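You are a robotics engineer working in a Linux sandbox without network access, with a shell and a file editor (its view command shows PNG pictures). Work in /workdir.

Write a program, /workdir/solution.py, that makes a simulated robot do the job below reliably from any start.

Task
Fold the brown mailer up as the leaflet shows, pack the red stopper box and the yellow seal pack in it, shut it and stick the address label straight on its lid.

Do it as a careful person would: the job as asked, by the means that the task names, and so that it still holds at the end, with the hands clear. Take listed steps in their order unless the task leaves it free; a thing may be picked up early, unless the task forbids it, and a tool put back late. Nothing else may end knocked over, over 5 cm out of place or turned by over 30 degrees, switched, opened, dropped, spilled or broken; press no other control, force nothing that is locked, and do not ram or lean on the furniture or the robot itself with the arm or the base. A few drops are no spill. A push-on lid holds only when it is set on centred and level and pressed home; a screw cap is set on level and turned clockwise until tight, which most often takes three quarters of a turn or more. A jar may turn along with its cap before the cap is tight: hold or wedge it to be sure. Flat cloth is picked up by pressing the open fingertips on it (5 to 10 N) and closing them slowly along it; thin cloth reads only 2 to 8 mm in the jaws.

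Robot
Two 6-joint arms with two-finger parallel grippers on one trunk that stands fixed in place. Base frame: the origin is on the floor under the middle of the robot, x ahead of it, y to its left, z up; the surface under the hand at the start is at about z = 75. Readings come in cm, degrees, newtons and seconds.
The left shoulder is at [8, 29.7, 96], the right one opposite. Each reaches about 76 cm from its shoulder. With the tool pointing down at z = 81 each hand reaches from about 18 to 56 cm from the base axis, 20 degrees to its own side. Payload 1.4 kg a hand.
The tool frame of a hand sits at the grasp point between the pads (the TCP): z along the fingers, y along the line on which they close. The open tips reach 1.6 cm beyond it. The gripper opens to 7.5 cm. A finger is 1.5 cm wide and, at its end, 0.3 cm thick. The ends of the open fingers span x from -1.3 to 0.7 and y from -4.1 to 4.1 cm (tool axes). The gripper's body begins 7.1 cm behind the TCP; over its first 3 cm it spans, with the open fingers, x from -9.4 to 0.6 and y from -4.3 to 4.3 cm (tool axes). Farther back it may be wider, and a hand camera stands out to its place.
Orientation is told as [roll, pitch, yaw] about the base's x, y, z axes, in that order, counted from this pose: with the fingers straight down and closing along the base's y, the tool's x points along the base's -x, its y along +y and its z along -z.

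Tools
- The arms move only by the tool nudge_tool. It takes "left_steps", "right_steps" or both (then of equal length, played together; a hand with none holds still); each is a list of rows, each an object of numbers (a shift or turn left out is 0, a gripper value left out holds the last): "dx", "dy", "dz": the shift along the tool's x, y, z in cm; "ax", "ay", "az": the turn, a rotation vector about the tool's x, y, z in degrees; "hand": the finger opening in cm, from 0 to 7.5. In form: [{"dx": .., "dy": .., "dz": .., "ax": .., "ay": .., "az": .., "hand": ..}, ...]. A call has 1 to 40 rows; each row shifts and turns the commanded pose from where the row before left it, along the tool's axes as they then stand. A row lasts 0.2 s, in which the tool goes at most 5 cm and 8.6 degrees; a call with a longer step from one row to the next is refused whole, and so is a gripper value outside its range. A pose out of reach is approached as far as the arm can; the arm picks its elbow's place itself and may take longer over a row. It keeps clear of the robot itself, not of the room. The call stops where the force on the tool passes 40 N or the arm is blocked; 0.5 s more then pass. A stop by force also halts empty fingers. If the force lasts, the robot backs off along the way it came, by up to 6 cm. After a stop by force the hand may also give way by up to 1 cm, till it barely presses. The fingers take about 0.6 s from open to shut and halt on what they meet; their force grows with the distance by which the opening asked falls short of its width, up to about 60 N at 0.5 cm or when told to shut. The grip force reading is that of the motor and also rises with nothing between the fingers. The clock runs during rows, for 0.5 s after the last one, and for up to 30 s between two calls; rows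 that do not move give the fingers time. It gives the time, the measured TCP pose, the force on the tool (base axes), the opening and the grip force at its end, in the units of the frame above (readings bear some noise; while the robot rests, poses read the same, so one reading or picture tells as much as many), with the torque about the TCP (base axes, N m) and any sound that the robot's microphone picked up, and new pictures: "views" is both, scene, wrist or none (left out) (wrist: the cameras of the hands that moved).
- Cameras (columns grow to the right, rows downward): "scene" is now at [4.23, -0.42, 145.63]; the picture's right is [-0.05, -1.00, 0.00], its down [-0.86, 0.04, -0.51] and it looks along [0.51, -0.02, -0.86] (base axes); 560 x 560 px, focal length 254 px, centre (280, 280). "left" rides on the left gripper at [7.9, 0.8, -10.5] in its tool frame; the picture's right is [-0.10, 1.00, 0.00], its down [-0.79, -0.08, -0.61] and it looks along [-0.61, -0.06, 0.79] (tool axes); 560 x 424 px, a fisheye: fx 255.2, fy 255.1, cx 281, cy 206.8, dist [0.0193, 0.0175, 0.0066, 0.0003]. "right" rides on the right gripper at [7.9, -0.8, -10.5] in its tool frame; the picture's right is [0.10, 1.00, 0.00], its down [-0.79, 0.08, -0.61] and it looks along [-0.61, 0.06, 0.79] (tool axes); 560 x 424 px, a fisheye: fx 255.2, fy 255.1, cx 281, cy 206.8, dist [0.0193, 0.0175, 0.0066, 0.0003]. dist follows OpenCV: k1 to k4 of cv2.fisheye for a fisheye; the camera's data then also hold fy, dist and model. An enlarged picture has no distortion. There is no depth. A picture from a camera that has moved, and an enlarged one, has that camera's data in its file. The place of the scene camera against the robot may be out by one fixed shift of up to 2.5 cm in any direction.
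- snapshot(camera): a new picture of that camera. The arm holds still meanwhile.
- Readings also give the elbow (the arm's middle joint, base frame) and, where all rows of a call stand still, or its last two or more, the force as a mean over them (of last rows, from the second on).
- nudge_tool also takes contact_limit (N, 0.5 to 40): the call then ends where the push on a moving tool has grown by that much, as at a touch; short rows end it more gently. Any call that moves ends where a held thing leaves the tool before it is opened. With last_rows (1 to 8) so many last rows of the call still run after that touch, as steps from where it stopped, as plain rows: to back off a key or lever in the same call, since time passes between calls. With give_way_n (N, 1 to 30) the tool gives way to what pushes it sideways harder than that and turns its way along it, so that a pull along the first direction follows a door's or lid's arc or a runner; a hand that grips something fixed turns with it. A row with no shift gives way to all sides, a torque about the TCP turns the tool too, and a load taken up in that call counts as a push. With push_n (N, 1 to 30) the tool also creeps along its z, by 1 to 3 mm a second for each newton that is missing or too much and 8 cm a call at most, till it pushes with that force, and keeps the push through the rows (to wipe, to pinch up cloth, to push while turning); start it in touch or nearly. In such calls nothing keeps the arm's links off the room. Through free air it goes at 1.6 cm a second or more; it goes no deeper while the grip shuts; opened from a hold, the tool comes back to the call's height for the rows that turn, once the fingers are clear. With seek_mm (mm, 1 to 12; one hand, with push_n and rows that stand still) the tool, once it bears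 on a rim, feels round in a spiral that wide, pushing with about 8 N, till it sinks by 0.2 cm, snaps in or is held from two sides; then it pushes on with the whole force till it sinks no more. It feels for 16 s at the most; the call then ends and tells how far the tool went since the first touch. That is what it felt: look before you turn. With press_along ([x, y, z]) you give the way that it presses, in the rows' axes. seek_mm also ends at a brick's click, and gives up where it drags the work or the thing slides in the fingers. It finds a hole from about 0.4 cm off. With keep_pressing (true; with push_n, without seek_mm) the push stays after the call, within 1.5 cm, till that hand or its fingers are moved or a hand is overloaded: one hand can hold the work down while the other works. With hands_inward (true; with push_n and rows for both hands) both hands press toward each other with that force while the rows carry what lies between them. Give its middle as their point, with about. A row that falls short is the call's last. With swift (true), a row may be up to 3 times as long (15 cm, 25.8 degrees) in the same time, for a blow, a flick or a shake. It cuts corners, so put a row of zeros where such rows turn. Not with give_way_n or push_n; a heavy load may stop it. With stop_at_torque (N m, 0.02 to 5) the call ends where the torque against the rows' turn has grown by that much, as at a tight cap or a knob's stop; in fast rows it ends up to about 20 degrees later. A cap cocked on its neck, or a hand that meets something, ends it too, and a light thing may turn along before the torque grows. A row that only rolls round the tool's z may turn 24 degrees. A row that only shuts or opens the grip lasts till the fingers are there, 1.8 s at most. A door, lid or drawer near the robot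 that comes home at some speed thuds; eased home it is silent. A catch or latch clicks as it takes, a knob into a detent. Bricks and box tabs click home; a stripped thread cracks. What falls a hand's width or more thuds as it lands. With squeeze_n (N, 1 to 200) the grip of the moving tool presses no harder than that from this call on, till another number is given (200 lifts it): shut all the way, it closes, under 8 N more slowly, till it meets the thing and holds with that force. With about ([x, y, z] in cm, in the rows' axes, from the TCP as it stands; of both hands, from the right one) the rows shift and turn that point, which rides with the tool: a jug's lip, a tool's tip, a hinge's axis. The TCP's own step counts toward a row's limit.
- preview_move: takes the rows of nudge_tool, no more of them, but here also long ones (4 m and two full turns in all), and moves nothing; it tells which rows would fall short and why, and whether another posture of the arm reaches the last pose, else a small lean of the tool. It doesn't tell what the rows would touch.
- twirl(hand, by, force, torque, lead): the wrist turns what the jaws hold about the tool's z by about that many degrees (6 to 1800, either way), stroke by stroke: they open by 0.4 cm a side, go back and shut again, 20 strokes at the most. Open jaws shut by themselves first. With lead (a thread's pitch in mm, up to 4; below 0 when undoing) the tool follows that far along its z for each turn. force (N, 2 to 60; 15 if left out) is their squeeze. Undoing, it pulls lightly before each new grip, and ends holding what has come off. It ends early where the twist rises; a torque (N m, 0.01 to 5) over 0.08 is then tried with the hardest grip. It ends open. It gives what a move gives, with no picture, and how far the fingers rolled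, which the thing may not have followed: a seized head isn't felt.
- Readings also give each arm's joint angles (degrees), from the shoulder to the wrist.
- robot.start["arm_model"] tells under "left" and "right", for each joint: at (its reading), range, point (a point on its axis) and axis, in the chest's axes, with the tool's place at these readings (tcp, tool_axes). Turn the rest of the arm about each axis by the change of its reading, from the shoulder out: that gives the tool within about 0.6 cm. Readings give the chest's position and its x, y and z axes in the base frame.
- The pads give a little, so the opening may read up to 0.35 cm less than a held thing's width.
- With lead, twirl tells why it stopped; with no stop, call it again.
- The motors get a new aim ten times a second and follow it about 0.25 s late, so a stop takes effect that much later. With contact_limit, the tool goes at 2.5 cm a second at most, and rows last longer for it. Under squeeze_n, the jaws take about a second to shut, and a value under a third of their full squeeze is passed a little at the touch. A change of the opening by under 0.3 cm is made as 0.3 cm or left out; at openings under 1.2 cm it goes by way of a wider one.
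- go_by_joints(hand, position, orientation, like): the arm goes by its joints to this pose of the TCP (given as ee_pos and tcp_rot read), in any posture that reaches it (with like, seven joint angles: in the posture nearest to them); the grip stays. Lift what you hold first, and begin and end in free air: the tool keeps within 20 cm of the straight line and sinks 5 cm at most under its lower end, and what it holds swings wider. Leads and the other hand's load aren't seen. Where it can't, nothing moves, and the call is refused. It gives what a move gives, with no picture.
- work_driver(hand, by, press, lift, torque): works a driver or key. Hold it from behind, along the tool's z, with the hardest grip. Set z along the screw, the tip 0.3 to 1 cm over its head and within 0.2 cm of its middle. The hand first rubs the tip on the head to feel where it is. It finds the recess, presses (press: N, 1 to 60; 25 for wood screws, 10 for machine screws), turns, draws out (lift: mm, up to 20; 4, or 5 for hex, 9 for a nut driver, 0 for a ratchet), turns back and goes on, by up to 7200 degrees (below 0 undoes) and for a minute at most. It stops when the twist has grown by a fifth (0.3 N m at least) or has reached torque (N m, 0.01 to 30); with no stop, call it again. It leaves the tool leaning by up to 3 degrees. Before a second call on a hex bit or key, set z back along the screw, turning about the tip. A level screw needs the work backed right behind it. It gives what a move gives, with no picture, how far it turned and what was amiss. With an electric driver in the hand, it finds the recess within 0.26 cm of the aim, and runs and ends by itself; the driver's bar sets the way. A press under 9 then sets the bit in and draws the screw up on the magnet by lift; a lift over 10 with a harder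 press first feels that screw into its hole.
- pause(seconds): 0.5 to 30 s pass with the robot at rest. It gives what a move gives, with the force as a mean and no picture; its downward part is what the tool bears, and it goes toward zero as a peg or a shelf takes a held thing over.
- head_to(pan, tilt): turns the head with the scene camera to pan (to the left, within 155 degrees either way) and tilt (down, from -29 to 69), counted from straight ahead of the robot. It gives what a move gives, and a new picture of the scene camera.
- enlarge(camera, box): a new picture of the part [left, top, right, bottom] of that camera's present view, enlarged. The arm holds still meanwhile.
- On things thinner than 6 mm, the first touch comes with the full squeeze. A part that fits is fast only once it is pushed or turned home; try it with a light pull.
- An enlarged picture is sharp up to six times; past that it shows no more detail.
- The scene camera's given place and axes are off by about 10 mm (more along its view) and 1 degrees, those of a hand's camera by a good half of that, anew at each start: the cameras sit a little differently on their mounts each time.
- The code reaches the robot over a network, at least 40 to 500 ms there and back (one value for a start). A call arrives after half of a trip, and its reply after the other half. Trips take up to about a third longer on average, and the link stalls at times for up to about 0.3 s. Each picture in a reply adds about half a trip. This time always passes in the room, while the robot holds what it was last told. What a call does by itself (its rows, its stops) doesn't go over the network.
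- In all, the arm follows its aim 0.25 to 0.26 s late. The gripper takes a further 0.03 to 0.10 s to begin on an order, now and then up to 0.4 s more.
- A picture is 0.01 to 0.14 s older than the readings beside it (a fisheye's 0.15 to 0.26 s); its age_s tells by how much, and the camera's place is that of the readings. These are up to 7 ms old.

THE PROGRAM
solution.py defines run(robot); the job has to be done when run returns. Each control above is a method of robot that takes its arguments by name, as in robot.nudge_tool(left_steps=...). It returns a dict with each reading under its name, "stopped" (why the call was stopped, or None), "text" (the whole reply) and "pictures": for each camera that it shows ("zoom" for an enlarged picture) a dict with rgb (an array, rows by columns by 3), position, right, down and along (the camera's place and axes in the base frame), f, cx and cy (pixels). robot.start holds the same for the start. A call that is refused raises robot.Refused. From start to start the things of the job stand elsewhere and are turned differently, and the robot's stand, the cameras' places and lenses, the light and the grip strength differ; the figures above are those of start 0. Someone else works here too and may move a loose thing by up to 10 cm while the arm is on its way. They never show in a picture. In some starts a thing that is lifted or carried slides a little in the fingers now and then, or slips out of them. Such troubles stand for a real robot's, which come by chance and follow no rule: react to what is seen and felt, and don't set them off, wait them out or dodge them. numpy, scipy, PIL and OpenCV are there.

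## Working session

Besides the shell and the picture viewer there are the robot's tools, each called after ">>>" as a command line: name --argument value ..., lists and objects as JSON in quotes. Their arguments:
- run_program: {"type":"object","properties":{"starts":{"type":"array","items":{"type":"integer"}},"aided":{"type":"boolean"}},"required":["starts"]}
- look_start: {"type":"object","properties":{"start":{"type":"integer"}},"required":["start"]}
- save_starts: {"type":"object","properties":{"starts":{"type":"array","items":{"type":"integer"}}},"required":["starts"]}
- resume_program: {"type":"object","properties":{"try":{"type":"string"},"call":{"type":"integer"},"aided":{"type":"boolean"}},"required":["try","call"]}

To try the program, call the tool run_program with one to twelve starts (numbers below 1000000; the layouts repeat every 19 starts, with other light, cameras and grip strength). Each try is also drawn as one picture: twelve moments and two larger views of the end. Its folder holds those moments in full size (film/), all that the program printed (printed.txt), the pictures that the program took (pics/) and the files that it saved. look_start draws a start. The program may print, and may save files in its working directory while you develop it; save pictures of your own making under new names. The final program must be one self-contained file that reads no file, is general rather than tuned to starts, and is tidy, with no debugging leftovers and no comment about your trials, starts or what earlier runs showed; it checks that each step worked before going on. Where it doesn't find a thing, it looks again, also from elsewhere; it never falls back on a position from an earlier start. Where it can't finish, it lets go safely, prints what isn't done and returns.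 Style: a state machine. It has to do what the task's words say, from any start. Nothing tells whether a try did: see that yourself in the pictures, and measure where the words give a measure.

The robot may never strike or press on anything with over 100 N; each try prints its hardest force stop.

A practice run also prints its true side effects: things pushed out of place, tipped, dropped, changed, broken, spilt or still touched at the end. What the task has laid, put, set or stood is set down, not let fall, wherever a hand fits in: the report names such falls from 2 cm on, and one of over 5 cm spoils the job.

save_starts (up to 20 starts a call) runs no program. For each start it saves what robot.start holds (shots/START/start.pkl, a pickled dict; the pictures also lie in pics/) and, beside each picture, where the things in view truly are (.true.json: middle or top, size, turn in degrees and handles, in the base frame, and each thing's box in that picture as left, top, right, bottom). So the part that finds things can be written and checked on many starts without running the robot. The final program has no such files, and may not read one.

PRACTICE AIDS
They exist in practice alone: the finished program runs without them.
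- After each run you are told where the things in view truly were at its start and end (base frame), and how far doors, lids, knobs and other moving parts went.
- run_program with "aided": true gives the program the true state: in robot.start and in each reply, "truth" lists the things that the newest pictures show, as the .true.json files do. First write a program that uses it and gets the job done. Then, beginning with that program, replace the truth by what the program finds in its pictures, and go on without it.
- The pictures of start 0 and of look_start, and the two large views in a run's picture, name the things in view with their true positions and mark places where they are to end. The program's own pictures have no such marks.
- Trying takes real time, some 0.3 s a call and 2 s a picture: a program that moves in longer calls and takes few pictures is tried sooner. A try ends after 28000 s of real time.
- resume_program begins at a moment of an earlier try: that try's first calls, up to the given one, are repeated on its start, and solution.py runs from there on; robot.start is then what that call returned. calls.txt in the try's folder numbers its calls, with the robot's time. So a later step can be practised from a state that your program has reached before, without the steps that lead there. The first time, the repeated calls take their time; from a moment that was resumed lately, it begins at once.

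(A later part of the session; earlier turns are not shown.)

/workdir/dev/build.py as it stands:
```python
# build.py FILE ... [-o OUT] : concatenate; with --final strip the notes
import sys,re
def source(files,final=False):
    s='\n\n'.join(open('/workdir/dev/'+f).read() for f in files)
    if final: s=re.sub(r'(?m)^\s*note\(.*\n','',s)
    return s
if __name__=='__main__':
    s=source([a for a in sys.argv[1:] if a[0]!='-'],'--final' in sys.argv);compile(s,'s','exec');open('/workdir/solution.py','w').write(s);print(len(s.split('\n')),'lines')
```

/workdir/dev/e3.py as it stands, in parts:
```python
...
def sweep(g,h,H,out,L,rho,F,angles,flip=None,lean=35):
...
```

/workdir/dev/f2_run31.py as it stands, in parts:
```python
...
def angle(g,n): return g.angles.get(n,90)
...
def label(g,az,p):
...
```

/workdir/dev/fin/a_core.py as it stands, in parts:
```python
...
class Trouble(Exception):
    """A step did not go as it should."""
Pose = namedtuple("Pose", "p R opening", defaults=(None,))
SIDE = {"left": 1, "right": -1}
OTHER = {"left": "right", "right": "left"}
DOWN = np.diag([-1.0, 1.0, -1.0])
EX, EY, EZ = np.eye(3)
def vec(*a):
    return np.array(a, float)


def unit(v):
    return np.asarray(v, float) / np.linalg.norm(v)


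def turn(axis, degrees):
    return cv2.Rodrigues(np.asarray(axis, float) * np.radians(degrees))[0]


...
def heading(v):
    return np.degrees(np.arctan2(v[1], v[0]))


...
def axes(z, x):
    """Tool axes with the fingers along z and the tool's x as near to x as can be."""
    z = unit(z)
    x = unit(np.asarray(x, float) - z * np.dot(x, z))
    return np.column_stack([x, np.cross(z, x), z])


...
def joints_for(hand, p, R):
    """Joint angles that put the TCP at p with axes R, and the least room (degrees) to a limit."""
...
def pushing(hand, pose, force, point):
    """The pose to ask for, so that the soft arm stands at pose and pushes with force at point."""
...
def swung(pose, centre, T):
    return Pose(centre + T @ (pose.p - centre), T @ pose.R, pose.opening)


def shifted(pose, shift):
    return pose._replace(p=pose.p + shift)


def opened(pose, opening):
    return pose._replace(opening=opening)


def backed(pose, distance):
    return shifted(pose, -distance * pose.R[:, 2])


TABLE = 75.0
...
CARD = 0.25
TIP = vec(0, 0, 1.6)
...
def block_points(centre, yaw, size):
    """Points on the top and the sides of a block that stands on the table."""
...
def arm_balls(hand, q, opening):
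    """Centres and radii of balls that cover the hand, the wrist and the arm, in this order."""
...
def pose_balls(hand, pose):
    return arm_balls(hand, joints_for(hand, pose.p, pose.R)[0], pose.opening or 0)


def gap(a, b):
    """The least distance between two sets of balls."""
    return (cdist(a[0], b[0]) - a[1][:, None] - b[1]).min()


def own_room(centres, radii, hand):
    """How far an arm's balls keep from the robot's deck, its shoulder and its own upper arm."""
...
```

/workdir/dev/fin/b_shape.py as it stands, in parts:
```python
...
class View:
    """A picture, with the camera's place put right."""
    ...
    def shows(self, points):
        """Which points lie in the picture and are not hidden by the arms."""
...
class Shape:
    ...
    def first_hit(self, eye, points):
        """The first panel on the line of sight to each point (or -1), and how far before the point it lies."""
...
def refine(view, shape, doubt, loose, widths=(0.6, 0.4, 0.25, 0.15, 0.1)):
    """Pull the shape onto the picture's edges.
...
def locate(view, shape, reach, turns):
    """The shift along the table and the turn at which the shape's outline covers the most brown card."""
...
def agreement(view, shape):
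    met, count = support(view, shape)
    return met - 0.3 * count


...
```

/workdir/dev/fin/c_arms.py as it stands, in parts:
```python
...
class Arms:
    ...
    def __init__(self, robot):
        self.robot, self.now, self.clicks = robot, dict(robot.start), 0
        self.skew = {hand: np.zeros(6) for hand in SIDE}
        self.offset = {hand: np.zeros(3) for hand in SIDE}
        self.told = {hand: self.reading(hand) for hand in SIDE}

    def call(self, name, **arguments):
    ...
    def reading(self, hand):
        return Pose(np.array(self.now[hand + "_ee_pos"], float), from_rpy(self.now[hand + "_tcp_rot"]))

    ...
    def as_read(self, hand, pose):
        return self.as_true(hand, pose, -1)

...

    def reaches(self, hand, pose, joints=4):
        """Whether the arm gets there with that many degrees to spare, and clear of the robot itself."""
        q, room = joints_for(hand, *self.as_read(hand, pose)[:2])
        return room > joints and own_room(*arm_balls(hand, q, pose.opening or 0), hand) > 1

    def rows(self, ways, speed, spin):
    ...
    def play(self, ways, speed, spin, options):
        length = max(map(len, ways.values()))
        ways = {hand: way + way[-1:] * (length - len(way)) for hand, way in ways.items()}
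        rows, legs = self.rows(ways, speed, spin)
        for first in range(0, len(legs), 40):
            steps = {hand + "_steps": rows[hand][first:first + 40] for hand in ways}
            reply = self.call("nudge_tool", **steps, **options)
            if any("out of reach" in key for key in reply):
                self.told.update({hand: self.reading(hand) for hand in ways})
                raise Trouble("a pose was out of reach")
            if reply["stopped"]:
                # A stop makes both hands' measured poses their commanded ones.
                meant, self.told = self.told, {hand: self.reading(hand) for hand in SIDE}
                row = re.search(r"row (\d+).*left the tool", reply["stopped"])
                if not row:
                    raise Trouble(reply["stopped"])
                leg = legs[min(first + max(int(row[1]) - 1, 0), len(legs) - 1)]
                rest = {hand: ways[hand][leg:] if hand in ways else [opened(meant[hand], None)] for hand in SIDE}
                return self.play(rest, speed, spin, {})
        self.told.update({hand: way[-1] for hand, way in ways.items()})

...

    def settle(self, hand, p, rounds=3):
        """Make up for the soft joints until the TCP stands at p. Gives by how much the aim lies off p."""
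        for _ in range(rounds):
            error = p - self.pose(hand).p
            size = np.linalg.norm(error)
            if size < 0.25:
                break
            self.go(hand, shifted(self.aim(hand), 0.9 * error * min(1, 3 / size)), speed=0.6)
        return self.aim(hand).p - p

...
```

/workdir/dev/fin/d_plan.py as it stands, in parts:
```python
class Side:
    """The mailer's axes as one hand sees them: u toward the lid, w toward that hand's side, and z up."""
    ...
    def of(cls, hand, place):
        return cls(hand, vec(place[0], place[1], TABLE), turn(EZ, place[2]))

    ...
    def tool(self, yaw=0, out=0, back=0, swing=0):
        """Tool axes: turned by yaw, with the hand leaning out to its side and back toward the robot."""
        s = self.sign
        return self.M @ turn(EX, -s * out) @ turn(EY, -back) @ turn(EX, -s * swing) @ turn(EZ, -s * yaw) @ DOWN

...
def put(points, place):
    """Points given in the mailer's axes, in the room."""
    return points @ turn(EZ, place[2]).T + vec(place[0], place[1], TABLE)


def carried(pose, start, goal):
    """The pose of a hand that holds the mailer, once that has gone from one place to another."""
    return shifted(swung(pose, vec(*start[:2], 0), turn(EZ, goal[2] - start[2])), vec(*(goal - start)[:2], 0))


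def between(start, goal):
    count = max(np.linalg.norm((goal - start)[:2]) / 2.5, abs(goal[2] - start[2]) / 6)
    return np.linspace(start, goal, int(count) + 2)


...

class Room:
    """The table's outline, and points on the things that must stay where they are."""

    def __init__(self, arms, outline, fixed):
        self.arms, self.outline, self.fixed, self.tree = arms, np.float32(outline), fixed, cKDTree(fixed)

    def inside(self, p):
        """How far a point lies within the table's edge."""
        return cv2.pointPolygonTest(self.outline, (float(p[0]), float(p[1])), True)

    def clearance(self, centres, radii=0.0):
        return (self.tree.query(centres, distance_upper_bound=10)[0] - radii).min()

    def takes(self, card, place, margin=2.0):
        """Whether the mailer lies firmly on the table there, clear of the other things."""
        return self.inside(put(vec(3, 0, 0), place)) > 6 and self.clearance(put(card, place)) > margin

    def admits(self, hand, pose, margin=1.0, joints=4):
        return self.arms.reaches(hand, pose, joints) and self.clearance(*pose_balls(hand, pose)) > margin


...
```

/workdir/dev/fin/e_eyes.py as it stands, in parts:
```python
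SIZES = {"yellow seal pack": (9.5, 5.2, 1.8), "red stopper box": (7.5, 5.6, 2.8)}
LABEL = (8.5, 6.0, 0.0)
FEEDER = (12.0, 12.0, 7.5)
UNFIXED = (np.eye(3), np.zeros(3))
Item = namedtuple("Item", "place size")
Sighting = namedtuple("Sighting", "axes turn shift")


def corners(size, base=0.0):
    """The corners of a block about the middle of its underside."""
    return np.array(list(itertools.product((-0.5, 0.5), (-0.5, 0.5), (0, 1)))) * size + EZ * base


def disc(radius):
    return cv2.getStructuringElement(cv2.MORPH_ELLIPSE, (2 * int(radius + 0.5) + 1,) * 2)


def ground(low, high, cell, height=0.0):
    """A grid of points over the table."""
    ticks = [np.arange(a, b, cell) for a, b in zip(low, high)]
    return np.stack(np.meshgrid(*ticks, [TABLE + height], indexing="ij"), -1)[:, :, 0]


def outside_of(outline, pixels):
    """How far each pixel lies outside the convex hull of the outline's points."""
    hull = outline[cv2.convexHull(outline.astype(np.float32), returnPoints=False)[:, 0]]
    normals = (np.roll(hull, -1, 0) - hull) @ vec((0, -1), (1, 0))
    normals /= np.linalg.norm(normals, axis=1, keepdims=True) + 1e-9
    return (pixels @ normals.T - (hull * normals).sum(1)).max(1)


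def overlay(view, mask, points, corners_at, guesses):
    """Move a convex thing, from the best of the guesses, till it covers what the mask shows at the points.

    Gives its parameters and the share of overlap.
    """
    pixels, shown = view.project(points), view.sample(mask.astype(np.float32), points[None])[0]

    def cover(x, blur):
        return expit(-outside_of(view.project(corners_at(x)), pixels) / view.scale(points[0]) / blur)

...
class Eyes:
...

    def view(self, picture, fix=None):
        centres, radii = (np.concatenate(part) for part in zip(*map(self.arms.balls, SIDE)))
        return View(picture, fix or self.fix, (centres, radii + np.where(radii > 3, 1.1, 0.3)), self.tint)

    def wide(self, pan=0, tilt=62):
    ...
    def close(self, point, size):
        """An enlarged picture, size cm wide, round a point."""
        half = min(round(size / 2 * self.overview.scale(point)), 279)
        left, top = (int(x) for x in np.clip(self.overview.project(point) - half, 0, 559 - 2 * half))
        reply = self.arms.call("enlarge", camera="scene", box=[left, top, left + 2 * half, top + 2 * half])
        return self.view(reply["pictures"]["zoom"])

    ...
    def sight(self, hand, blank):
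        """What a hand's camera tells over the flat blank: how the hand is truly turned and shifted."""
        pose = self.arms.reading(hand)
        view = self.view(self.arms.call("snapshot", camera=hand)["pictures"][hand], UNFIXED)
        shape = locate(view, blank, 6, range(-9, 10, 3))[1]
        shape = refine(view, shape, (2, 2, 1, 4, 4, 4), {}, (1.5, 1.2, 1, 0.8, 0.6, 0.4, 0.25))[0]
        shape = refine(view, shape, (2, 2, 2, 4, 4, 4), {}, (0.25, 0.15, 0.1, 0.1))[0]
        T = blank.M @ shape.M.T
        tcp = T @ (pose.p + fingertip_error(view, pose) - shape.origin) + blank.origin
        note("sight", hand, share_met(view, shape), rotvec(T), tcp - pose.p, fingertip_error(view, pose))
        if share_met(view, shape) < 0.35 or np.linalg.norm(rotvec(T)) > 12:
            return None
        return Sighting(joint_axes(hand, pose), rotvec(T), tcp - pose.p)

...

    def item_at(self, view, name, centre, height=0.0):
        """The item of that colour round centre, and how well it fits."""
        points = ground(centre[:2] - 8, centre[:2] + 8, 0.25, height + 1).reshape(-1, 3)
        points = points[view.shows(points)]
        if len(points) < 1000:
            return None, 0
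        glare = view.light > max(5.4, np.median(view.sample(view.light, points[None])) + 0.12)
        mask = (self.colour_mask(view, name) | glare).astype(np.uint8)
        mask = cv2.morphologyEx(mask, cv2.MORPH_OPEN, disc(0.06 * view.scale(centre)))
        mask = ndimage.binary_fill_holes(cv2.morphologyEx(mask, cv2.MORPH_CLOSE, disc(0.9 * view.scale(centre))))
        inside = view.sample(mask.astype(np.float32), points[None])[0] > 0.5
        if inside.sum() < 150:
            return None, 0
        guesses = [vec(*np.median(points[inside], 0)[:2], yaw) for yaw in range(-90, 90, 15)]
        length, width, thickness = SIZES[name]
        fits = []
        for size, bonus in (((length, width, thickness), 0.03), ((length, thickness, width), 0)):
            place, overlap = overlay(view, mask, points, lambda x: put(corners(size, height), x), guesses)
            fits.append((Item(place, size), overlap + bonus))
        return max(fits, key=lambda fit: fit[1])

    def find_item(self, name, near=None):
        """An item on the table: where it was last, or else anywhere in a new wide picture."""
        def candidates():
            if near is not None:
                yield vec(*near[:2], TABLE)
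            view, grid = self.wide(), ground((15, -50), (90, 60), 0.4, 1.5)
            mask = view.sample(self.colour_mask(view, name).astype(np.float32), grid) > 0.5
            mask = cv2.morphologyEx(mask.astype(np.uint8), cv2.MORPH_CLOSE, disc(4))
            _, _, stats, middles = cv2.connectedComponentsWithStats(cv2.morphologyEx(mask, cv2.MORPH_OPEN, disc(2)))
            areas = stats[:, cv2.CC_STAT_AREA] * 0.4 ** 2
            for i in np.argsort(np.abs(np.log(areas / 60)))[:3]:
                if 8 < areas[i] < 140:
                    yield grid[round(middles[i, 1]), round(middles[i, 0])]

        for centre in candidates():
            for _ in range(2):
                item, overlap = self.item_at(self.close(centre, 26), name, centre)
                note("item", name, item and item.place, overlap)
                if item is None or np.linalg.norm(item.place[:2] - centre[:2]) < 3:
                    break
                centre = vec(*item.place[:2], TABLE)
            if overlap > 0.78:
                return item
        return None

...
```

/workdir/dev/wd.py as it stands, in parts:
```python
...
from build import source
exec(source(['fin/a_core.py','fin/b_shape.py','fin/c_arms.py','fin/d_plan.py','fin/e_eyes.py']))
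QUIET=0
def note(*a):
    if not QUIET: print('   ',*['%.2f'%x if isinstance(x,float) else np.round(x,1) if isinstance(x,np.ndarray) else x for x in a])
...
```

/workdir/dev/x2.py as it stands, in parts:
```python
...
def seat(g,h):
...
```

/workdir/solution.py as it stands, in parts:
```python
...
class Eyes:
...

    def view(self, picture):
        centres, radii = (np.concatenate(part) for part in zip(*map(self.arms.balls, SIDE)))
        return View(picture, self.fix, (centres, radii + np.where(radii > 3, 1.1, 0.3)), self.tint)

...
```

View /tmp/a.png

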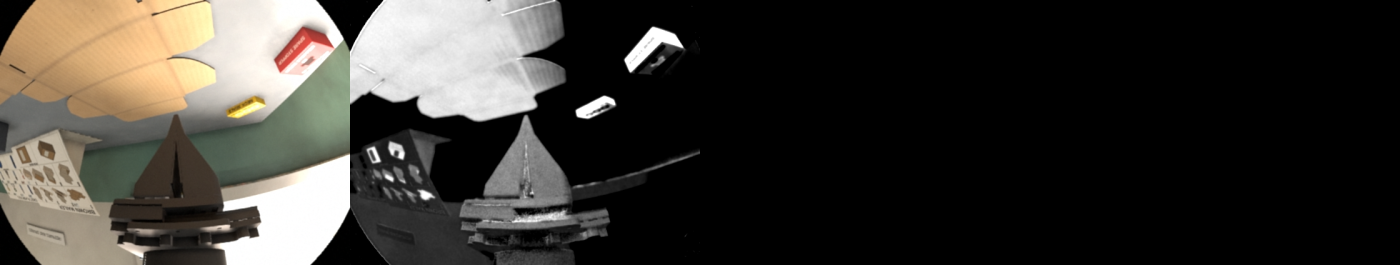

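```bash
cd /workdir/dev; python - <<'E'
def sub(f,a,b,n=1):
    s=open(f).read();assert a in s,(f,a);open(f,'w').write(s.replace(a,b,n))
sub('fin/e_eyes.py','''        view = self.view(self.arms.call("snapshot", camera=hand)["pictures"][hand], UNFIXED)
        shape = locate(view, blank, 6, range(-9, 10, 3))[1]
        shape = refine(view, shape, (2, 2, 1, 4, 4, 4), {}, (1.5, 1.2, 1, 0.8, 0.6, 0.4, 0.25))[0]
        shape = refine(view, shape, (2, 2, 2, 4, 4, 4), {}, (0.25, 0.15, 0.1, 0.1))[0]
''','''        view = View(self.arms.call("snapshot", camera=hand)["pictures"][hand], UNFIXED, self.arms.cover())
        shapes = [blank, locate(view, blank, 6, range(-9, 10, 3))[1]]
        shapes = [refine(view, s, (2, 2, 1, 4, 4, 4), {}, (1.5, 1.2, 1, 0.8, 0.6, 0.4, 0.25))[0] for s in shapes]
        shapes = [refine(view, s, (2, 2, 2, 4, 4, 4), {}, (0.25, 0.15, 0.1, 0.1))[0] for s in shapes]
        shape = max(shapes, key=lambda s: agreement(view, s))
''')
sub('fin/e_eyes.py','''    def view(self, picture, fix=None):
        centres, radii = (np.concatenate(part) for part in zip(*map(self.arms.balls, SIDE)))
        return View(picture, fix or self.fix, (centres, radii + np.where(radii > 3, 1.1, 0.3)), self.tint)
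''','''    def view(self, picture):
        return View(picture, self.fix, self.arms.cover(), self.tint)
''')
sub('fin/e_eyes.py','''    def item_at(self, view, name, centre, height=0.0):
        """The item of that colour round centre, and how well it fits."""
        points = ground(centre[:2] - 8, centre[:2] + 8, 0.25, height + 1).reshape(-1, 3)
        points = points[view.shows(points)]
''','''    def item_at(self, view, name, centre, mailer):
        """The item of that colour round centre, and how well it fits."""
        points = ground(centre[:2] - 8, centre[:2] + 8, 0.25, 1).reshape(-1, 3)
        points = points[view.shows(points) & (mailer.first_hit(view.position, points)[1] < 0)]
''')
sub('fin/e_eyes.py','put(corners(size, height), x)','put(corners(size), x)')
sub('fin/e_eyes.py','def find_item(self, name, near=None):\n        """An item on the table: where','def find_item(self, name, mailer, near=None):\n        """An item on the table or in the mailer: where')
sub('fin/e_eyes.py','self.close(centre, 26), name, centre)','self.close(centre, 26), name, centre, mailer)')
s=open('fin/e_eyes.py').read()
a=s.index('SIZES =');b=s.index('def disc(')
open('fin/e_eyes.py','w').write('UNFIXED = (np.eye(3), np.zeros(3))\nSighting = namedtuple("Sighting", "axes turn shift")\n\n\n'+s[b:])

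sub('fin/c_arms.py','''    def reaches(self, hand, pose, joints=4):
        """Whether the arm gets there with that many degrees to spare, and clear of the robot itself."""
        q, room = joints_for(hand, *self.as_read(hand, pose)[:2])
        return room > joints and own_room(*arm_balls(hand, q, pose.opening or 0), hand) > 1
''','''    def cover(self):
        """Balls round all that the two arms may hide from a camera."""
        centres, radii = (np.concatenate(part) for part in zip(*map(self.balls, SIDE)))
        return centres, radii + np.where(radii > 3, 1.1, 0.3)

    def reaches(self, hand, pose, joints, body):
        """Whether the arm gets there with that many degrees to spare, and that clear of the robot's body."""
        q, room = joints_for(hand, *self.as_read(hand, pose)[:2])
        return room > joints and own_room(*arm_balls(hand, q, pose.opening or 0), hand) > body
''')
sub('fin/c_arms.py','''        self.robot, self.now, self.clicks = robot, dict(robot.start), 0
''','''        self.robot, self.now, self.clicks, self.unsure = robot, dict(robot.start), 0, set()
''')
sub('fin/c_arms.py','''            if any("out of reach" in key for key in reply):
                self.told.update({hand: self.reading(hand) for hand in ways})
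''','''            if any("out of reach" in key for key in reply):
                self.told.update({hand: self.reading(hand) for hand in ways})
                self.unsure.update(ways)
''')
sub('fin/c_arms.py','''                row = re.search(''','''                self.unsure.update(SIDE)
                row = re.search(''')
sub('fin/c_arms.py','''    def settle(self''','''    def anchor(self, hand):
        """After a stop, give the arm its pose anew in the base frame, so that it is known again."""
        if hand in self.unsure:
            pose = self.told[hand]
            rpy = Rotation.from_matrix(pose.R @ DOWN).as_euler("xyz", degrees=True)
            before = self.reading(hand).p - pose.p
            self.call("go_by_joints", hand=hand, position=pose.p.tolist(), orientation=rpy.tolist(),
                      like=list(self.now[hand + "_joint angles"]))
            note("anchored", hand, before, self.reading(hand).p - pose.p, self.reading(OTHER[hand]).p - self.told[OTHER[hand]].p)
            self.unsure.discard(hand)

    def settle(self''')

s=open('fin/d_plan.py').read()
a=s.index('class Room:');b=s.index('FLAT = ')
s=s[:a]+'''def sweep(card, places):
    """Points all over the room that the mailer passes on its way through the places."""
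    return np.vstack([put(card, place) for a, b in zip(places, places[1:]) for place in between(a, b)])


Need = namedtuple("Need", "hand poses other", defaults=((),))
STATIONS = np.array(list(itertools.product(range(28, 51), range(-10, 19), (0, 5, -5, 10, -10))), float)


class Room:
    """The table's outline, and points on the things that must stay where they are."""

    def __init__(self, arms, outline, fixed):
        self.arms, self.outline, self.fixed, self.tree = arms, np.float32(outline), fixed, cKDTree(fixed)

    def inside(self, p):
        """How far a point lies within the table's edge."""
        return cv2.pointPolygonTest(self.outline, (float(p[0]), float(p[1])), True)

    def clearance(self, centres, radii=0.0):
        return (self.tree.query(centres, distance_upper_bound=10)[0] - radii).min()

    def takes(self, card, place, margin=2.0):
        """Whether the mailer lies firmly on the table there, clear of the other things."""
        return self.inside(put(vec(3, 0, 0), place)) > 6 and self.clearance(put(card, place)) > margin

    def admits(self, hand, pose, margin=1.0, joints=4, body=-0.5):
        return self.arms.reaches(hand, pose, joints, body) and self.clearance(*pose_balls(hand, pose)) > margin

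    def allows(self, needs, joints=4):
        """Whether each hand can take its poses while the other one stands at the last of its own."""
        for hand, poses, other in needs:
            checks = [(hand, pose) for pose in poses] + [(OTHER[hand], pose) for pose in other]
            if min(joints_for(h, pose.p, pose.R)[1] for h, pose in checks) < joints - 2:
                return False
            if not all(self.admits(h, pose, joints=joints) for h, pose in checks):
                return False
            if other and min(gap(pose_balls(hand, pose), pose_balls(OTHER[hand], other[-1])) for pose in poses) < ARM_GAP:
                return False
        return True

    def station(self, wish, card, needs):
        """The place nearest the wish where the mailer has room and the needs at that place are met."""
        nearest = STATIONS[np.argsort(np.linalg.norm((STATIONS - wish) * (1, 1, 0.5), axis=1), kind="stable")]
        for joints, count in ((6, 60), (3, 1200)):
            for place in nearest[:count]:
                if self.takes(card, place, 1.5) and self.allows(needs(place), joints):
                    return place
        raise Trouble("found no room to work on the mailer")

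    def path(self, card, start, goal, hand, grip):
        """Places through which the hand, gripping the mailer at start, brings it to goal past the fixed things."""
        middle, best = (start + goal) / 2, (-np.inf, None)
        for shift in sorted(itertools.product(range(-8, 9, 2), range(-8, 9, 2), (0,)), key=np.linalg.norm):
            via = middle + shift
            room = self.clearance(sweep(card, [start, via, goal])) if self.admits(hand, carried(grip, start, via)) else -1
            best = max(best, (room, [via, goal]), key=lambda choice: choice[0])
            if room > min(1.4, self.clearance(put(card, start)) - 0.1):
                break
        return best[1]


'''+s[b:]
s=s.replace('class Room:','ARM_GAP = 0.5\n\n\nclass Room:').replace('np.float32(outline), fixed, cKDTree(fixed)','np.float32(outline), fixed, cKDTree(fixed)')
s+='''

SIZES = {"yellow seal pack": (9.5, 5.2, 1.8), "red stopper box": (7.5, 5.6, 2.8)}
LABEL = (8.5, 6.0, 0.0)
FEEDER = (12.0, 12.0, 7.5)
Item = namedtuple("Item", "place size")
Grasp = namedtuple("Grasp", "lean back askew roll end")
GRASPS = sorted(itertools.starmap(Grasp, itertools.product(
    (30, 24, 38, 12, 0, -12, 45, 52), (0, 1.5, 3, 4), (0, 12, -12, 22, -22), (0, 10, -10), (0, 180))),
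    key=lambda g: abs(g.lean - 30) / 10 + abs(g.askew) / 8 + abs(g.roll) / 4 + g.back / 1.5)
PACKING = [g for g in GRASPS if 22 < g.lean < 42 and g.back == g.roll == 0 and abs(g.askew) < 15]


def corners(size, base=0.0):
    """The corners of a block about the middle of its underside."""
    return np.array(list(itertools.product((-0.5, 0.5), (-0.5, 0.5), (0, 1)))) * size + EZ * base


def item_points(item):
    return block_points(item.place, item.place[2], item.size)


def taking(grasp, place):
    """The open hand round an item that lies at place."""
    M = turn(EZ, place[2] + grasp.end)
    R = M @ turn(EZ, grasp.askew) @ turn(EY, -grasp.lean) @ turn(EX, grasp.roll) @ DOWN
    tip = put(EZ * (0.8 + 3.3 * abs(np.sin(np.radians(grasp.roll)))), place) - grasp.back * M[:, 0]
    return Pose(tip - R @ TIP, R, 7.5)


def setting(grasp, place, height=0.0):
    """The shut hand that has the item, squared by the jaws, at place and that high over the table."""
    pose = taking(grasp._replace(askew=0, roll=0, end=0), place)
    return opened(shifted(pose, EZ * (height + 3.3 * abs(np.sin(np.radians(grasp.roll))))), 0)


def straddles(pose, item):
    """Whether the open fingers lie on both sides of the item, and cover enough of each."""
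    length, width, height = item.size
    grid = np.mgrid[-length / 2:length / 2:0.25, 0:1, 0.1:height:0.25].reshape(3, -1).T
    for s in (1, -1):
        x, y, z = ((put(grid + EY * s * width / 2, item.place) - pose.p) @ pose.R).T
        covered = (z < 1.6) & (x < 0.6) & (x > z - 2.2)
        if covered.sum() < 10 or np.abs(y[covered]).max() > 3.45:
            return False
    return True


def find_grasp(room, item, points, choices, hands=("left",)):
    """The first hand and grasp that take the item without meeting any of the points."""
    tree = cKDTree(points[points[:, 2] > TABLE + 0.7])
    for (joints, body), hand in itertools.product(((5, 0), (2.5, -1.7)), hands):
        for grasp in choices:
            pose = taking(grasp, item.place)
            if all(room.admits(hand, p, 0.5, joints, body) for p in (pose, shifted(pose, 4 * EZ))):
                centres, radii = pose_balls(hand, pose)
                if (tree.query(centres)[0] - radii).min() > -0.1 and straddles(pose, item):
                    return hand, grasp
    return None


def spare_place(room, item, hand, grasp, busy, points):
    """The nearest place off the busy points where the item can be set down, and later taken for packing."""
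    tree, here = cKDTree(busy[:, :2]), item.place[:2]
    spots = sorted(itertools.product(range(26, 68, 2), range(14, 50, 2)), key=lambda spot: np.linalg.norm(spot - here))
    for margin in (4, 2.5, 1):
        for spot in spots:
            if room.inside(spot) < 4.5 or tree.query(spot)[0] < margin + 2.5:
                continue
            for yaw in heading(spot - vec(6, 30)) + vec(0, 20, -20, 40, -40):
                there = Item(vec(*spot, yaw), item.size)
                rim = item_points(there)
                if (tree.query(rim[:, :2])[0].min() > margin and room.clearance(rim) > 3
                        and all(room.admits(hand, setting(grasp, there.place, z), 1, 6, 0) for z in (0, 6))
                        and find_grasp(room, there, points, [Grasp(30, 0, 0, 0, 0)])):
                    return there.place
    raise Trouble("found no place to put an item aside")
'''
open('fin/d_plan.py','w').write(s)
E
cat > fin/f_moves.py <<'E'
# A stroke is a speed (cm a row) and the poses that a hand passes at that speed.
CREASE = 1.6
EAR = 8.5
HINGE = vec(6.25, 0, 7.2)
LID, TUCK = 12.0, 6.56
SEATS = {"yellow seal pack": -3.3, "red stopper box": 3.1}
POSTURES = (((38, 8, 10), (0, 30, 15)), ((33, 12, 10), (-60, 0, 0)), ((40, 10, 12), (90, 25, 0)),
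            ((36, 10, 10), (0, 0, 22)), ((30, 4, 12), (0, 20, 0)))


def poses_of(strokes):
    return [pose for _, way in strokes for pose in way]


def arc(radius, angle, behind=0.0):
    """A point on a panel raised by angle, or that far behind its face: how far along the table, and how high."""
    a = np.radians(angle)
    return vec(radius * np.cos(a) + behind * np.sin(a), radius * np.sin(a) - behind * np.cos(a))


def hold_down(side, spot, lean, force):
    """The shut fingertips press on the flat card."""
    above, near, on = (side.tip((*spot, z), lean) for z in (9, 1.5, CARD))
    return [(3, [above, near]), (0.6, [on, side.tip((*spot, CARD), lean, force=(0, 0, -force))])]


def ear_hold(side, lean):
    return hold_down(side, (EAR, 5.5), (0, 15, lean), 15)


def ear_lift(side, lean, drag=5.0):
    """The outer fingertip comes along the table against a back ear's edge and drags it up."""
    def finger(w, z, out=7, force=None):
        return side.tip((EAR, w, z), (0, out, lean), 7.5, 1, force)

    rising = [finger(*arc(5.6, a) + (9.48, 0.3), 7 - 0.6 * a, (0, *arc(-drag, a, -1))) for a in range(7, 43, 7)]
    return [(3, [finger(16.4, 9), finger(16.4, 1.3)]),
            (0.5, [finger(16.4, 0, force=(0, 0, -3)), finger(15.1, 0, force=(0, -drag, -3))]),
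            (0.6, rising),
            (3, [finger(15.2, 5, -15), finger(17, 6), side.tip((EAR, 17.3, 4), (0, 35, lean))])]


def ear_fold(side, lean):
    """The shut fingertips go under a lifted back ear and lay it over flat, so that it springs back upright."""
    def tip(w, z, out=35, force=None):
        return side.tip((EAR, w, z), (0, out, lean), force=force)

    over = [tip(*arc(4.2, a, 0.3) + (9.48, 0.12), 35 - max(0, a - 110) / 2, (0, *arc(0, a, -1.5)))
            for a in range(20, 171, 15)]
    return [(3, [tip(17.3, 4), tip(16.6, 1.2)]),
            (1, [tip(16, 0.3), tip(13.7, 0.4), *over, *[tip(5.5, 0.8, 5, (0, 0, -3))] * 3]),
            (1.5, [tip(6, 3, 5), tip(9, 5, 10), tip(11, 9, 10)])]


def ear_grip(side, lean=25, wall=0):
    """The hand round an upright back ear, with the back wall at that angle."""
    u, z = arc(4.2, wall, -4.0)
    return Pose(side.at(6.15 + u, 9.48, z + 0.12), side.tool(0, 0, lean), 0)


def wall_grip(side):
    """The hand round a finished side wall."""
    return side.tip((0, 9.5, 3), (0, 0, 32))


def from_above(pose):
    return [opened(shifted(pose, 6 * EZ), 4), opened(pose, 4)]


def nose_up(side, pose):
    """Where a hand that holds a back ear has lifted the front wall off the table."""
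    return swung(pose, side.at(13, 0, 0), turn(side.M @ EY, 12))


def wall_finger(side, u, z, force=None):
    return side.tip((u, 2, z), (90, 0, 45, 20), 7.5, -1, force)


def wall_scoop(side):
    return [(3, [wall_finger(side, -15, 7)]),
            (1, [wall_finger(side, u, z) for u, z in ((-14, 1.1), (-11.5, 1.1), (-9.8, 1.6))])]


def base_hold(side):
    return hold_down(side, (2.5, 2.5), (25, 20, 8), 20)


def wall_fold(side, start, dwell):
    """The near finger lays the front wall over from start, presses for dwell rows and lets it spring back."""
    def at(radius, angle, behind, force):
        (u, z), (fu, fz) = arc(radius, angle, behind), arc(0, angle, -force)
        return wall_finger(side, -6.15 - u, z + 0.12, (-fu, 0, fz))

    over = [at(5.5, a, 0.3 + 1.2 * max(0, 1 - a / 75), CREASE * 19 / 5.5) for a in range(30, 136, 15) if a > start - 8]
    away = [wall_finger(side, u, z) for u, z in ((-1.5, 3), (-5, 5.5), (-8, 8))]
    return [(1, [at(5.5, start, 2.5, 0)] * (start > 35) + over),
            (0.6, [at(6, 160, 0.3, 20)] * (1 + dwell)),
            (1.5, away + [side.tip((-8, 10, 13), (90, 20, 10), 7.5, -1)])]


def front_ear_fold(side, start):
    """The fingers gather a front ear from start, lay it against the front wall and bring it back square."""
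    def pinch(angle, opening=0, radius=3.7, ahead=0, z=3.8):
        pose = side.tip((ahead - 6.15, 9.48 + radius, z), (-90, 0, 0), opening)
        return swung(pose, side.at(-6.15, 9.48, 0), turn(EZ, -side.sign * angle))

    gather = ((6, 2.8, -1.4), (4.5, 3, -1), (3, 3.3, -0.5), (1.5, 3.6, 0), (0, 3.7, 0), (0, 3.7, 0))
    back = [pinch(angle) for angle in (145, 125, 105, 80, 88)]
    return [(3, [pinch(start, 7.5, 2.7, -1.8, 10), pinch(start, 7.5, 2.7, -1.8)]),
            (1, [pinch(start, *step) for step in gather]),
            (1, [pinch(angle) for angle in np.linspace(start, 161, 11)] + [pinch(161)] * 3),
            (1.5, back + [pinch(88, 3), pinch(88, 3, z=9)])]


def back_wall_at(side, grip, start, angle, down=6.0, slide=0.0):
    """The hand that took a back ear with the wall at start, once it has the wall at angle and the base held down."""
    hinge = side.at(6.15 + slide, 9.48, 0.12)
    pose = swung(shifted(grip, side.along(slide, 0, 0)), hinge, turn(side.M @ -EY, angle - start))
    lever = CREASE * 19 * min(1, angle / 14) / down
    return pushing(side.hand, pose, side.along(1.5 * (slide > 0), 0, -down), hinge - side.along(lever, 0, 0))


def leaned(side, pose, angle):
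    """Where a hand that holds the mailer has lifted its other side by angle."""
    return swung(pose, side.at(0, 9.8, 0), turn(side.M @ EX, -side.sign * angle))


def side_scoop(side):
    above, down, under = (side.tip((-0.5, w, z), (0, 40, 15)) for w, z in ((27, 8), (26, 2.5), (22.4, 3)))
    return [(3, [above]), (1.5, [down, under])]


def side_roll(side):
    """The inner finger raises a side flap and turns it over the ears while the outer one keeps the wall upright."""
    rising = ((19.7, 7.4, 42, 2, 0.7, 0.7), (15.8, 10.5, 45, 5, 1.3, 0), (12, 11.3, 45, 6.7, 1.5, -0.5),
              (8.7, 11, 45, 6.7, 1.7, -1))
    way = [side.tip((-0.5, w, z), (0, out, 32), opening, -1, (0, -inward, up)) for w, z, out, opening, inward, up in rising]
    way += [side.tip((-0.5, 10, z), (0, out, 32), opening, 1, (0, -4, -2))
            for z, out, opening in ((5.2, 45, 6.7), (5, 27, 6.1), (4.4, 8, 5.4))]
    return [(1, way)]


def side_clinch(side):
    """The fingers slide down both faces of the rolled wall and shut on it, low down."""
    down = [side.tip((u, 10, z), (0, 0, back), opening, 1, (0, -2, -3))
            for u, z, back, opening in ((-0.5, 3, 32, 4.8), (1.5, 1.7, 38, 4.6))]
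    closing = [side.tip((1.5, 10, 1.9), (0, 0, 38), opening, 1) for opening in (3.5, 2.5, 1.5)]
    return [(0.8, down), (0.5, closing + [side.tip((1.5, 9.5, 1.9), (0, 0, 38))])]


def palm(side, force, opening=0, z=1.2):
    """The gripper's body presses on the top of a side wall."""
    pose = side.tip((1.5, 9.5, z), (0, 0, 38), opening)
    return pushing(side.hand, pose, -force * EZ, pose.p + pose.R @ vec(0.6, 0, -7.1))


def packing_way(grasp, place, v):
    """Poses that bring an item from the left of the open box over its wall, past the lid's wing, to above its seat."""
    return [setting(grasp, vec(*put(vec(u, across, 0), place)[:2], place[2]), height)
            for u, across, height in ((-1.5, 24, 10.7), (-2.6, 20, 10.7), (-2.6, v, 10.7), (0.4, v, 9.2))]


def slant(angle):
    """The direction that leans from the upright toward the robot by angle, in the mailer's axes."""
    return vec(-np.sin(np.radians(angle)), 0, np.cos(np.radians(angle)))


def wing_grip(side, wing, lid, opening=0, down=0.0, askew=0):
    """The hand round a wing that is folded by wing, with the lid lowered by lid."""
    pose = swung(side.tip((6.25, 12.7, 15), (90, 27, 0), opening), side.at(6.25, 11.7, 0), turn(EZ, side.sign * askew))
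    pose = swung(pose, side.at(6.25, 8.7, 0), turn(EZ, side.sign * wing))
    pose = swung(pose, side.at(*HINGE), turn(side.M @ EY, -lid))
    if not down:
        return pose
    return pushing(side.hand, pose, -down * EZ, side.at(6.25 - min(1, lid / 14) * CREASE * 8.7 / down, 8.7, 7.2))


def wing_fold(side, wing, lid):
    """A hand takes its wing, folds it in and lowers the lid with it."""
    around = wing_grip(side, wing, lid, 7, askew=20)
    gather = [wing_grip(side, wing + 20 * share, lid, opening, askew=20 - 20 * share)
              for share, opening in ((0, 5), (0.3, 3), (0.6, 1.5), (1, 0), (1, 0))]
    return [(3, [backed(around, 6), around]),
            (3, gather),
            (1.2, [wing_grip(side, angle, 0, down=1.5) for angle in np.linspace(wing + 20, 95, 7)]),
            (1.0, [wing_grip(side, 95, angle, down=2.5) for angle in np.linspace(0, 49, 6)])]


LID_TOUCH = vec(0.4, 0, 1.6)


def on_lid(side, lid, force=0.0, gap=0.0):
    """The shut fingertips on the lid's outer face, pushing it down."""
    point = side.at(*HINGE + 8.5 * slant(lid) + (0.15 + gap) * slant(lid - 90) + 2 * EY)
    R = side.tool(0, 40, 0)
    push = force * (slant(lid + 90) - 0.35 * min(1, (90 - lid) / 30) * slant(lid))
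    return pushing(side.hand, Pose(point - R @ LID_TOUCH, R, 0), side.along(*push), point)


def bracing(side, push=None, back=0.0, up=0.0):
    """The side of the shut fingers lies behind and on the lid's hinge, against what the other hand pushes."""
    point, R = side.at(6.4 + back, 2, 7.3 + up), side.tool(30, 45, 3)
    pose = Pose(point - R @ vec(0.6, -0.7 * side.sign, -1.4), R, 0)
    return pose if push is None else pushing(side.hand, pose, side.along(-push, 0, -5), point)


def brace(side):
    return [(1.5, [bracing(side, None, 1, 5), bracing(side, None, 1.5, 0.5)]), (0.6, [bracing(side), bracing(side, 2.5)])]


def on_tuck(lid, tuck, along, gap=0.0):
    """A point on the tuck flap, or that far off its outer face, in the mailer's axes."""
    return HINGE + LID * slant(lid) + along * slant(lid + tuck) - gap * slant(lid + tuck + 90)


def tuck_start(side, lid, tuck):
    """The fingers take the tuck flap from the side and give its crease a first bend."""
    def pinch(lid, tuck, opening=0, force=0.0):
        along, out = side.along(*slant(lid + tuck)), side.along(0, 1, 0)
        R = axes(-0.26 * out - 0.97 * along, 0.97 * out - 0.26 * along)
        p = side.at(*on_tuck(lid, tuck, 5.2) + 3 * EY)
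        return pushing(side.hand, Pose(p, R, opening), side.along(*-force * slant(135)), p)

    bend = [pinch(lid + (45 - lid) * x, tuck + (36 - tuck) * x, force=1.5 * min(1, 2 * x)) for x in np.linspace(0, 1, 5)]
    return [(3, [backed(pinch(lid, tuck, 4), 6), pinch(lid, tuck, 4)]),
            (3, [pinch(lid, tuck)] * 4),
            (0.6, bend),
            (1.5, [pinch(45, 18), pinch(45, 18, 2), backed(pinch(45, 18, 2), 6)])]


def tuck_fold(side, lid, tuck):
    """The slanted edge of the shut fingers folds the tuck flap by its free edge, and so leaves the lid where it is."""
    def blade(lid, tuck, gap=0.0, lid_moment=0, share=0):
        lean = max(0, lid + tuck - 118)
        point = side.at(*on_tuck(lid, tuck, TUCK) + gap * slant(45 + lean) + EY)
        R = side.tool(0, 20, lean)
        across, a = 26 * share / TUCK, np.radians(max(tuck, 1))
        inward = np.clip((across * (TUCK + LID * np.cos(a)) - lid_moment) / (LID * np.sin(a)), 0, 14)
        force = across * slant(lid + tuck + 90) - inward * slant(lid + tuck)
        return pushing(side.hand, Pose(point - R @ vec(-2.6, 0, -0.4), R, 0), side.along(*force), point)

    steps = ((47, 22, 12, 0.35), (48, 32, 15, 0.8), (49, 42, 15, 1), (48, 55, 12, 1), (46, 70, 10, 1), (45, 85, 5, 1),
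             (44, 100, 5, 1), (44, 103, 5, 1), (44, 103, 5, 1))
    return [(3, [blade(lid, tuck, 3), blade(lid, tuck, 0.5)]),
            (0.6, [blade(a, t, 0, moment, share) for a, t, moment, share in steps if t > tuck]),
            (1.5, [blade(45, 80), blade(45, 60), blade(45, 45), blade(45, 45, 2)])]


TUCKED, TUCK_PUSH = 118, 5.35


def near_finger(side, point, lean, opening, force=(0, 0, 0), finger=-1):
    return side.tip(point - 1.5 * EY, (90, 0, lean, 25), opening, finger, force)


def tuck_spot(lid, tuck=TUCKED, gap=0.0):
    return on_tuck(lid, tuck, 4.3, 0.15 + gap)


def tuck_under(side, lid, tuck, goal):
    """The near finger pushes the tuck flap under the lid, which it brings to goal."""
    way = []
    for x in np.linspace(0, 1, 6):
        bent = tuck + (TUCKED - tuck) * x
        force = TUCK_PUSH * x * slant(goal + bent + 90) - 2 * np.sqrt(np.sin(3.14 * x)) * slant(goal + bent)
        way.append(near_finger(side, tuck_spot(lid + (goal - lid) * x, bent), 18 + 14 * x, 5.6, force))
    return [(3, [near_finger(side, tuck_spot(lid, tuck, gap), 18, 5.6) for gap in (4, 1)]), (0.6, way)]


def lid_home(side, start):
    """The far finger presses the lid down from start."""
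    def far(lid, radius, lean, opening, force):
        point = HINGE + radius * slant(lid) + 0.15 * slant(lid - 90)
        return near_finger(side, point, lean, opening, force * slant(lid + 90) * (0.5, 1, 1), 1)

    return [(0.5, [far(start + 1, 8, 30, 5, 6), far(start + 2, 8, 18, 6, 6), far(start + 4, 8.3, 10, 7.5, 6)]),
            (0.6, [far(80, 8.6, 8, 7.5, 7), far(90, 9, 5, 7.5, 8)] + [far(90, 9, 5, 7.5, 15)] * 5)]


Held = namedtuple("Held", "axes tip")


def label_pinch(label, azimuth, pitch):
    """The hand round the label's free end, and how it then has the label: its axes in the tool's, and the fingertips."""
    M = turn(EZ, label[2])
    ahead = turn(EZ, azimuth) @ M[:, 0]
    level = axes(ahead, np.cross(EZ, ahead))
    R, tip = turn(level[:, 0], pitch) @ level, vec(-2.95, -azimuth / 25, 0)
    return Pose(put(tip + EZ * FEEDER[2], label) - R @ TIP, R, 0), Held(level.T @ M, tip)


def label_take(label, pinch):
    ahead, along = unit(pinch.R[:, 2] * (1, 1, 0)), turn(EZ, label[2]) @ EX
    return [(3, [opened(shifted(pinch, shift - 3 * ahead), 4.5) for shift in (7 * EZ, 0)]),
            (1, [opened(pinch, 4.5)]),
            (0.5, [shifted(pinch, 2 * EZ - along)]),
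            (1, [shifted(pinch, 8 * EZ - 2 * along)])]


def label_over(place, held, pitch, share, lift, opening=0):
    """The hand that has the label over the lid, far end down by pitch, with that share of its length drawn out."""
    length = LABEL[0] / 2 - held.tip[0]
    tip = put(vec(LABEL[0] / 2 - share * length, held.tip[1] - 1.75, 7.5 + lift * length), place)
    R = turn(EZ, place[2]) @ turn(EY, pitch) @ held.axes.T
    return Pose(tip - R @ TIP, R, opening)


def label_lay(place, held):
    """The label's far end meets the lid first, and the rest is rolled onto it."""
    def at(share, lift, opening=0):
        return label_over(place, held, 35, share, lift, opening)

    return [(1.5, [at(0.82, 0.85)]),
            (0.5, [at(0.82, 0.57), at(0.93, 0.35), at(0.986, 0.14)]),
            (0.5, [at(0.986, 0.18, 1.3)] * 3 + [at(1.39, 0.18, 1.3)]),
            (3, [at(1.53, 1.1, 1.3)])]


def dab(side, u, v, force=6):
    """The shut fingertips press on a spot of the shut lid."""
    near, on = (side.tip((u, v, z), (70, 35, 5)) for z in (8.75, 7.5))
    return [near, on, side.tip((u, v, 7.5), (70, 35, 5), force=(0, 0, -force))]


def sides(place):
    return Side.of("left", place), Side.of("right", place)


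def back_ear_needs(hand, lean, place):
    side, other = Side.of(hand, place), Side.of(OTHER[hand], place)
    return [Need(hand, poses_of(ear_lift(side, lean) + ear_fold(side, lean))[::2], poses_of(ear_hold(other, lean))),
            Need(hand, from_above(ear_grip(side)))]


def both_ears_needs(place):
    return [need for hand in SIDE for need in back_ear_needs(hand, 4, place)]


def front_wall_needs(place):
    left, right = sides(place)
    return [Need("right", poses_of(wall_fold(right, 22, 0)), poses_of(base_hold(left))),
            Need("right", poses_of(wall_scoop(right)), [ear_grip(left), nose_up(left, ear_grip(left))]),
            Need("right", from_above(ear_grip(right)))]


def front_ears_needs(place):
    left, right = sides(place)
    grip = ear_grip(left, -2)
    return [Need("left", poses_of(front_ear_fold(left, 10))[::3], [ear_grip(right)]),
            Need("right", poses_of(front_ear_fold(right, 10))[::3], from_above(grip)),
            Need("right", from_above(ear_grip(right, 5, 37)), [back_wall_at(left, grip, 0, 38)])]


def side_needs(hand, grip, tilt, place):
    side, other = Side.of(hand, place), Side.of(OTHER[hand], place)
    return [Need(hand, poses_of(side_scoop(side)), [leaned(other, grip, tilt)]),
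            Need(hand, poses_of(side_roll(side) + side_clinch(side)) + [palm(side, 14)], [grip])]


def left_side_needs(place):
    right = Side.of("right", place)
    return side_needs("left", back_wall_at(right, ear_grip(right, 5, 37), 37, 88, 4), 15, place)


def right_side_needs(place):
    return side_needs("right", wall_grip(Side.of("left", place)), 20, place)


def lid_needs(place):
    left, right = sides(place)
    closing = tuck_start(right, 45, 0) + tuck_fold(right, 45, 12) + tuck_under(right, 44, 50, 44) + lid_home(right, 67)
    return [Need("left", poses_of(wing_fold(left, 0, 0))[::2] + [on_lid(left, lid, 4) for lid in (47, 66)]),
            Need("right", poses_of(wing_fold(right, 0, 0))[::2]),
            Need("right", poses_of(closing)[::3], poses_of(brace(left))),
            Need("left", [pose for v in SEATS.values() for pose in packing_way(PACKING[0], place, v)[1:]]),
            Need("right", poses_of(label_lay(place, label_pinch(place, 35, 20)[1])), dab(left, 2, -0.5))]
E
cat > /tmp/n1.py <<'E'
exec(open('/workdir/dev/wd.py').read());exec(source(['fin/f_moves.py']));np.set_printoptions(suppress=True,linewidth=200)
def rep(name,needs):
    print(name)
    for hand,poses,other in needs:
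        C=[(hand,p) for p in poses]+[(OTHER[hand],p) for p in other];J=[joints_for(h,p.p,p.R) for h,p in C]
        print('  ',hand,len(poses),'joints %.0f'%min(j[1] for j in J),'body %.1f'%min(own_room(*arm_balls(h,j[0],p.opening or 0),h) for (h,p),j in zip(C,J)),'gap %.1f'%min(gap(pose_balls(hand,p),pose_balls(OTHER[hand],other[-1])) for p in poses) if other else '')
rep('ears',both_ears_needs(vec(35.9,0,5)));rep('front',front_wall_needs(vec(43,1,0)));rep('fears',front_ears_needs(vec(37,0,0)));rep('ls',left_side_needs(vec(39,1,0)));rep('rs',right_side_needs(vec(43.5,7,0)));rep('lid',lid_needs(vec(43,7,0)))
E
python /tmp/n1.py
```

```text
ears
   left 17 joints 24 body 14.2 gap 5.3
   left 2 joints 56 body 14.1 
   right 17 joints 22 body 13.6 gap 5.6
   right 2 joints 55 body 15.7 
front
   right 13 joints 38 body 7.1 gap 2.3
   right 4 joints 20 body 3.0 gap 8.7
   right 2 joints 45 body 19.2 
fears
   left 10 joints 9 body 9.3 gap 3.9
   right 10 joints 7 body 9.3 gap 4.8
   right 2 joints 25 body 10.3 gap 10.1
ls
   left 3 joints 30 body 6.9 gap 30.8
   left 14 joints 28 body 3.8 gap 6.8
rs
   right 3 joints 42 body 10.4 gap 32.0
   right 14 joints 38 body 8.2 gap 6.1
lid
   left 12 joints 20 body 5.8 
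   right 10 joints 25 body 6.1 
   right 16 joints 29 body 5.9 gap 4.1
   left 6 joints 47 body 10.8 
   right 9 joints 4 body 7.3 gap 2.4
```

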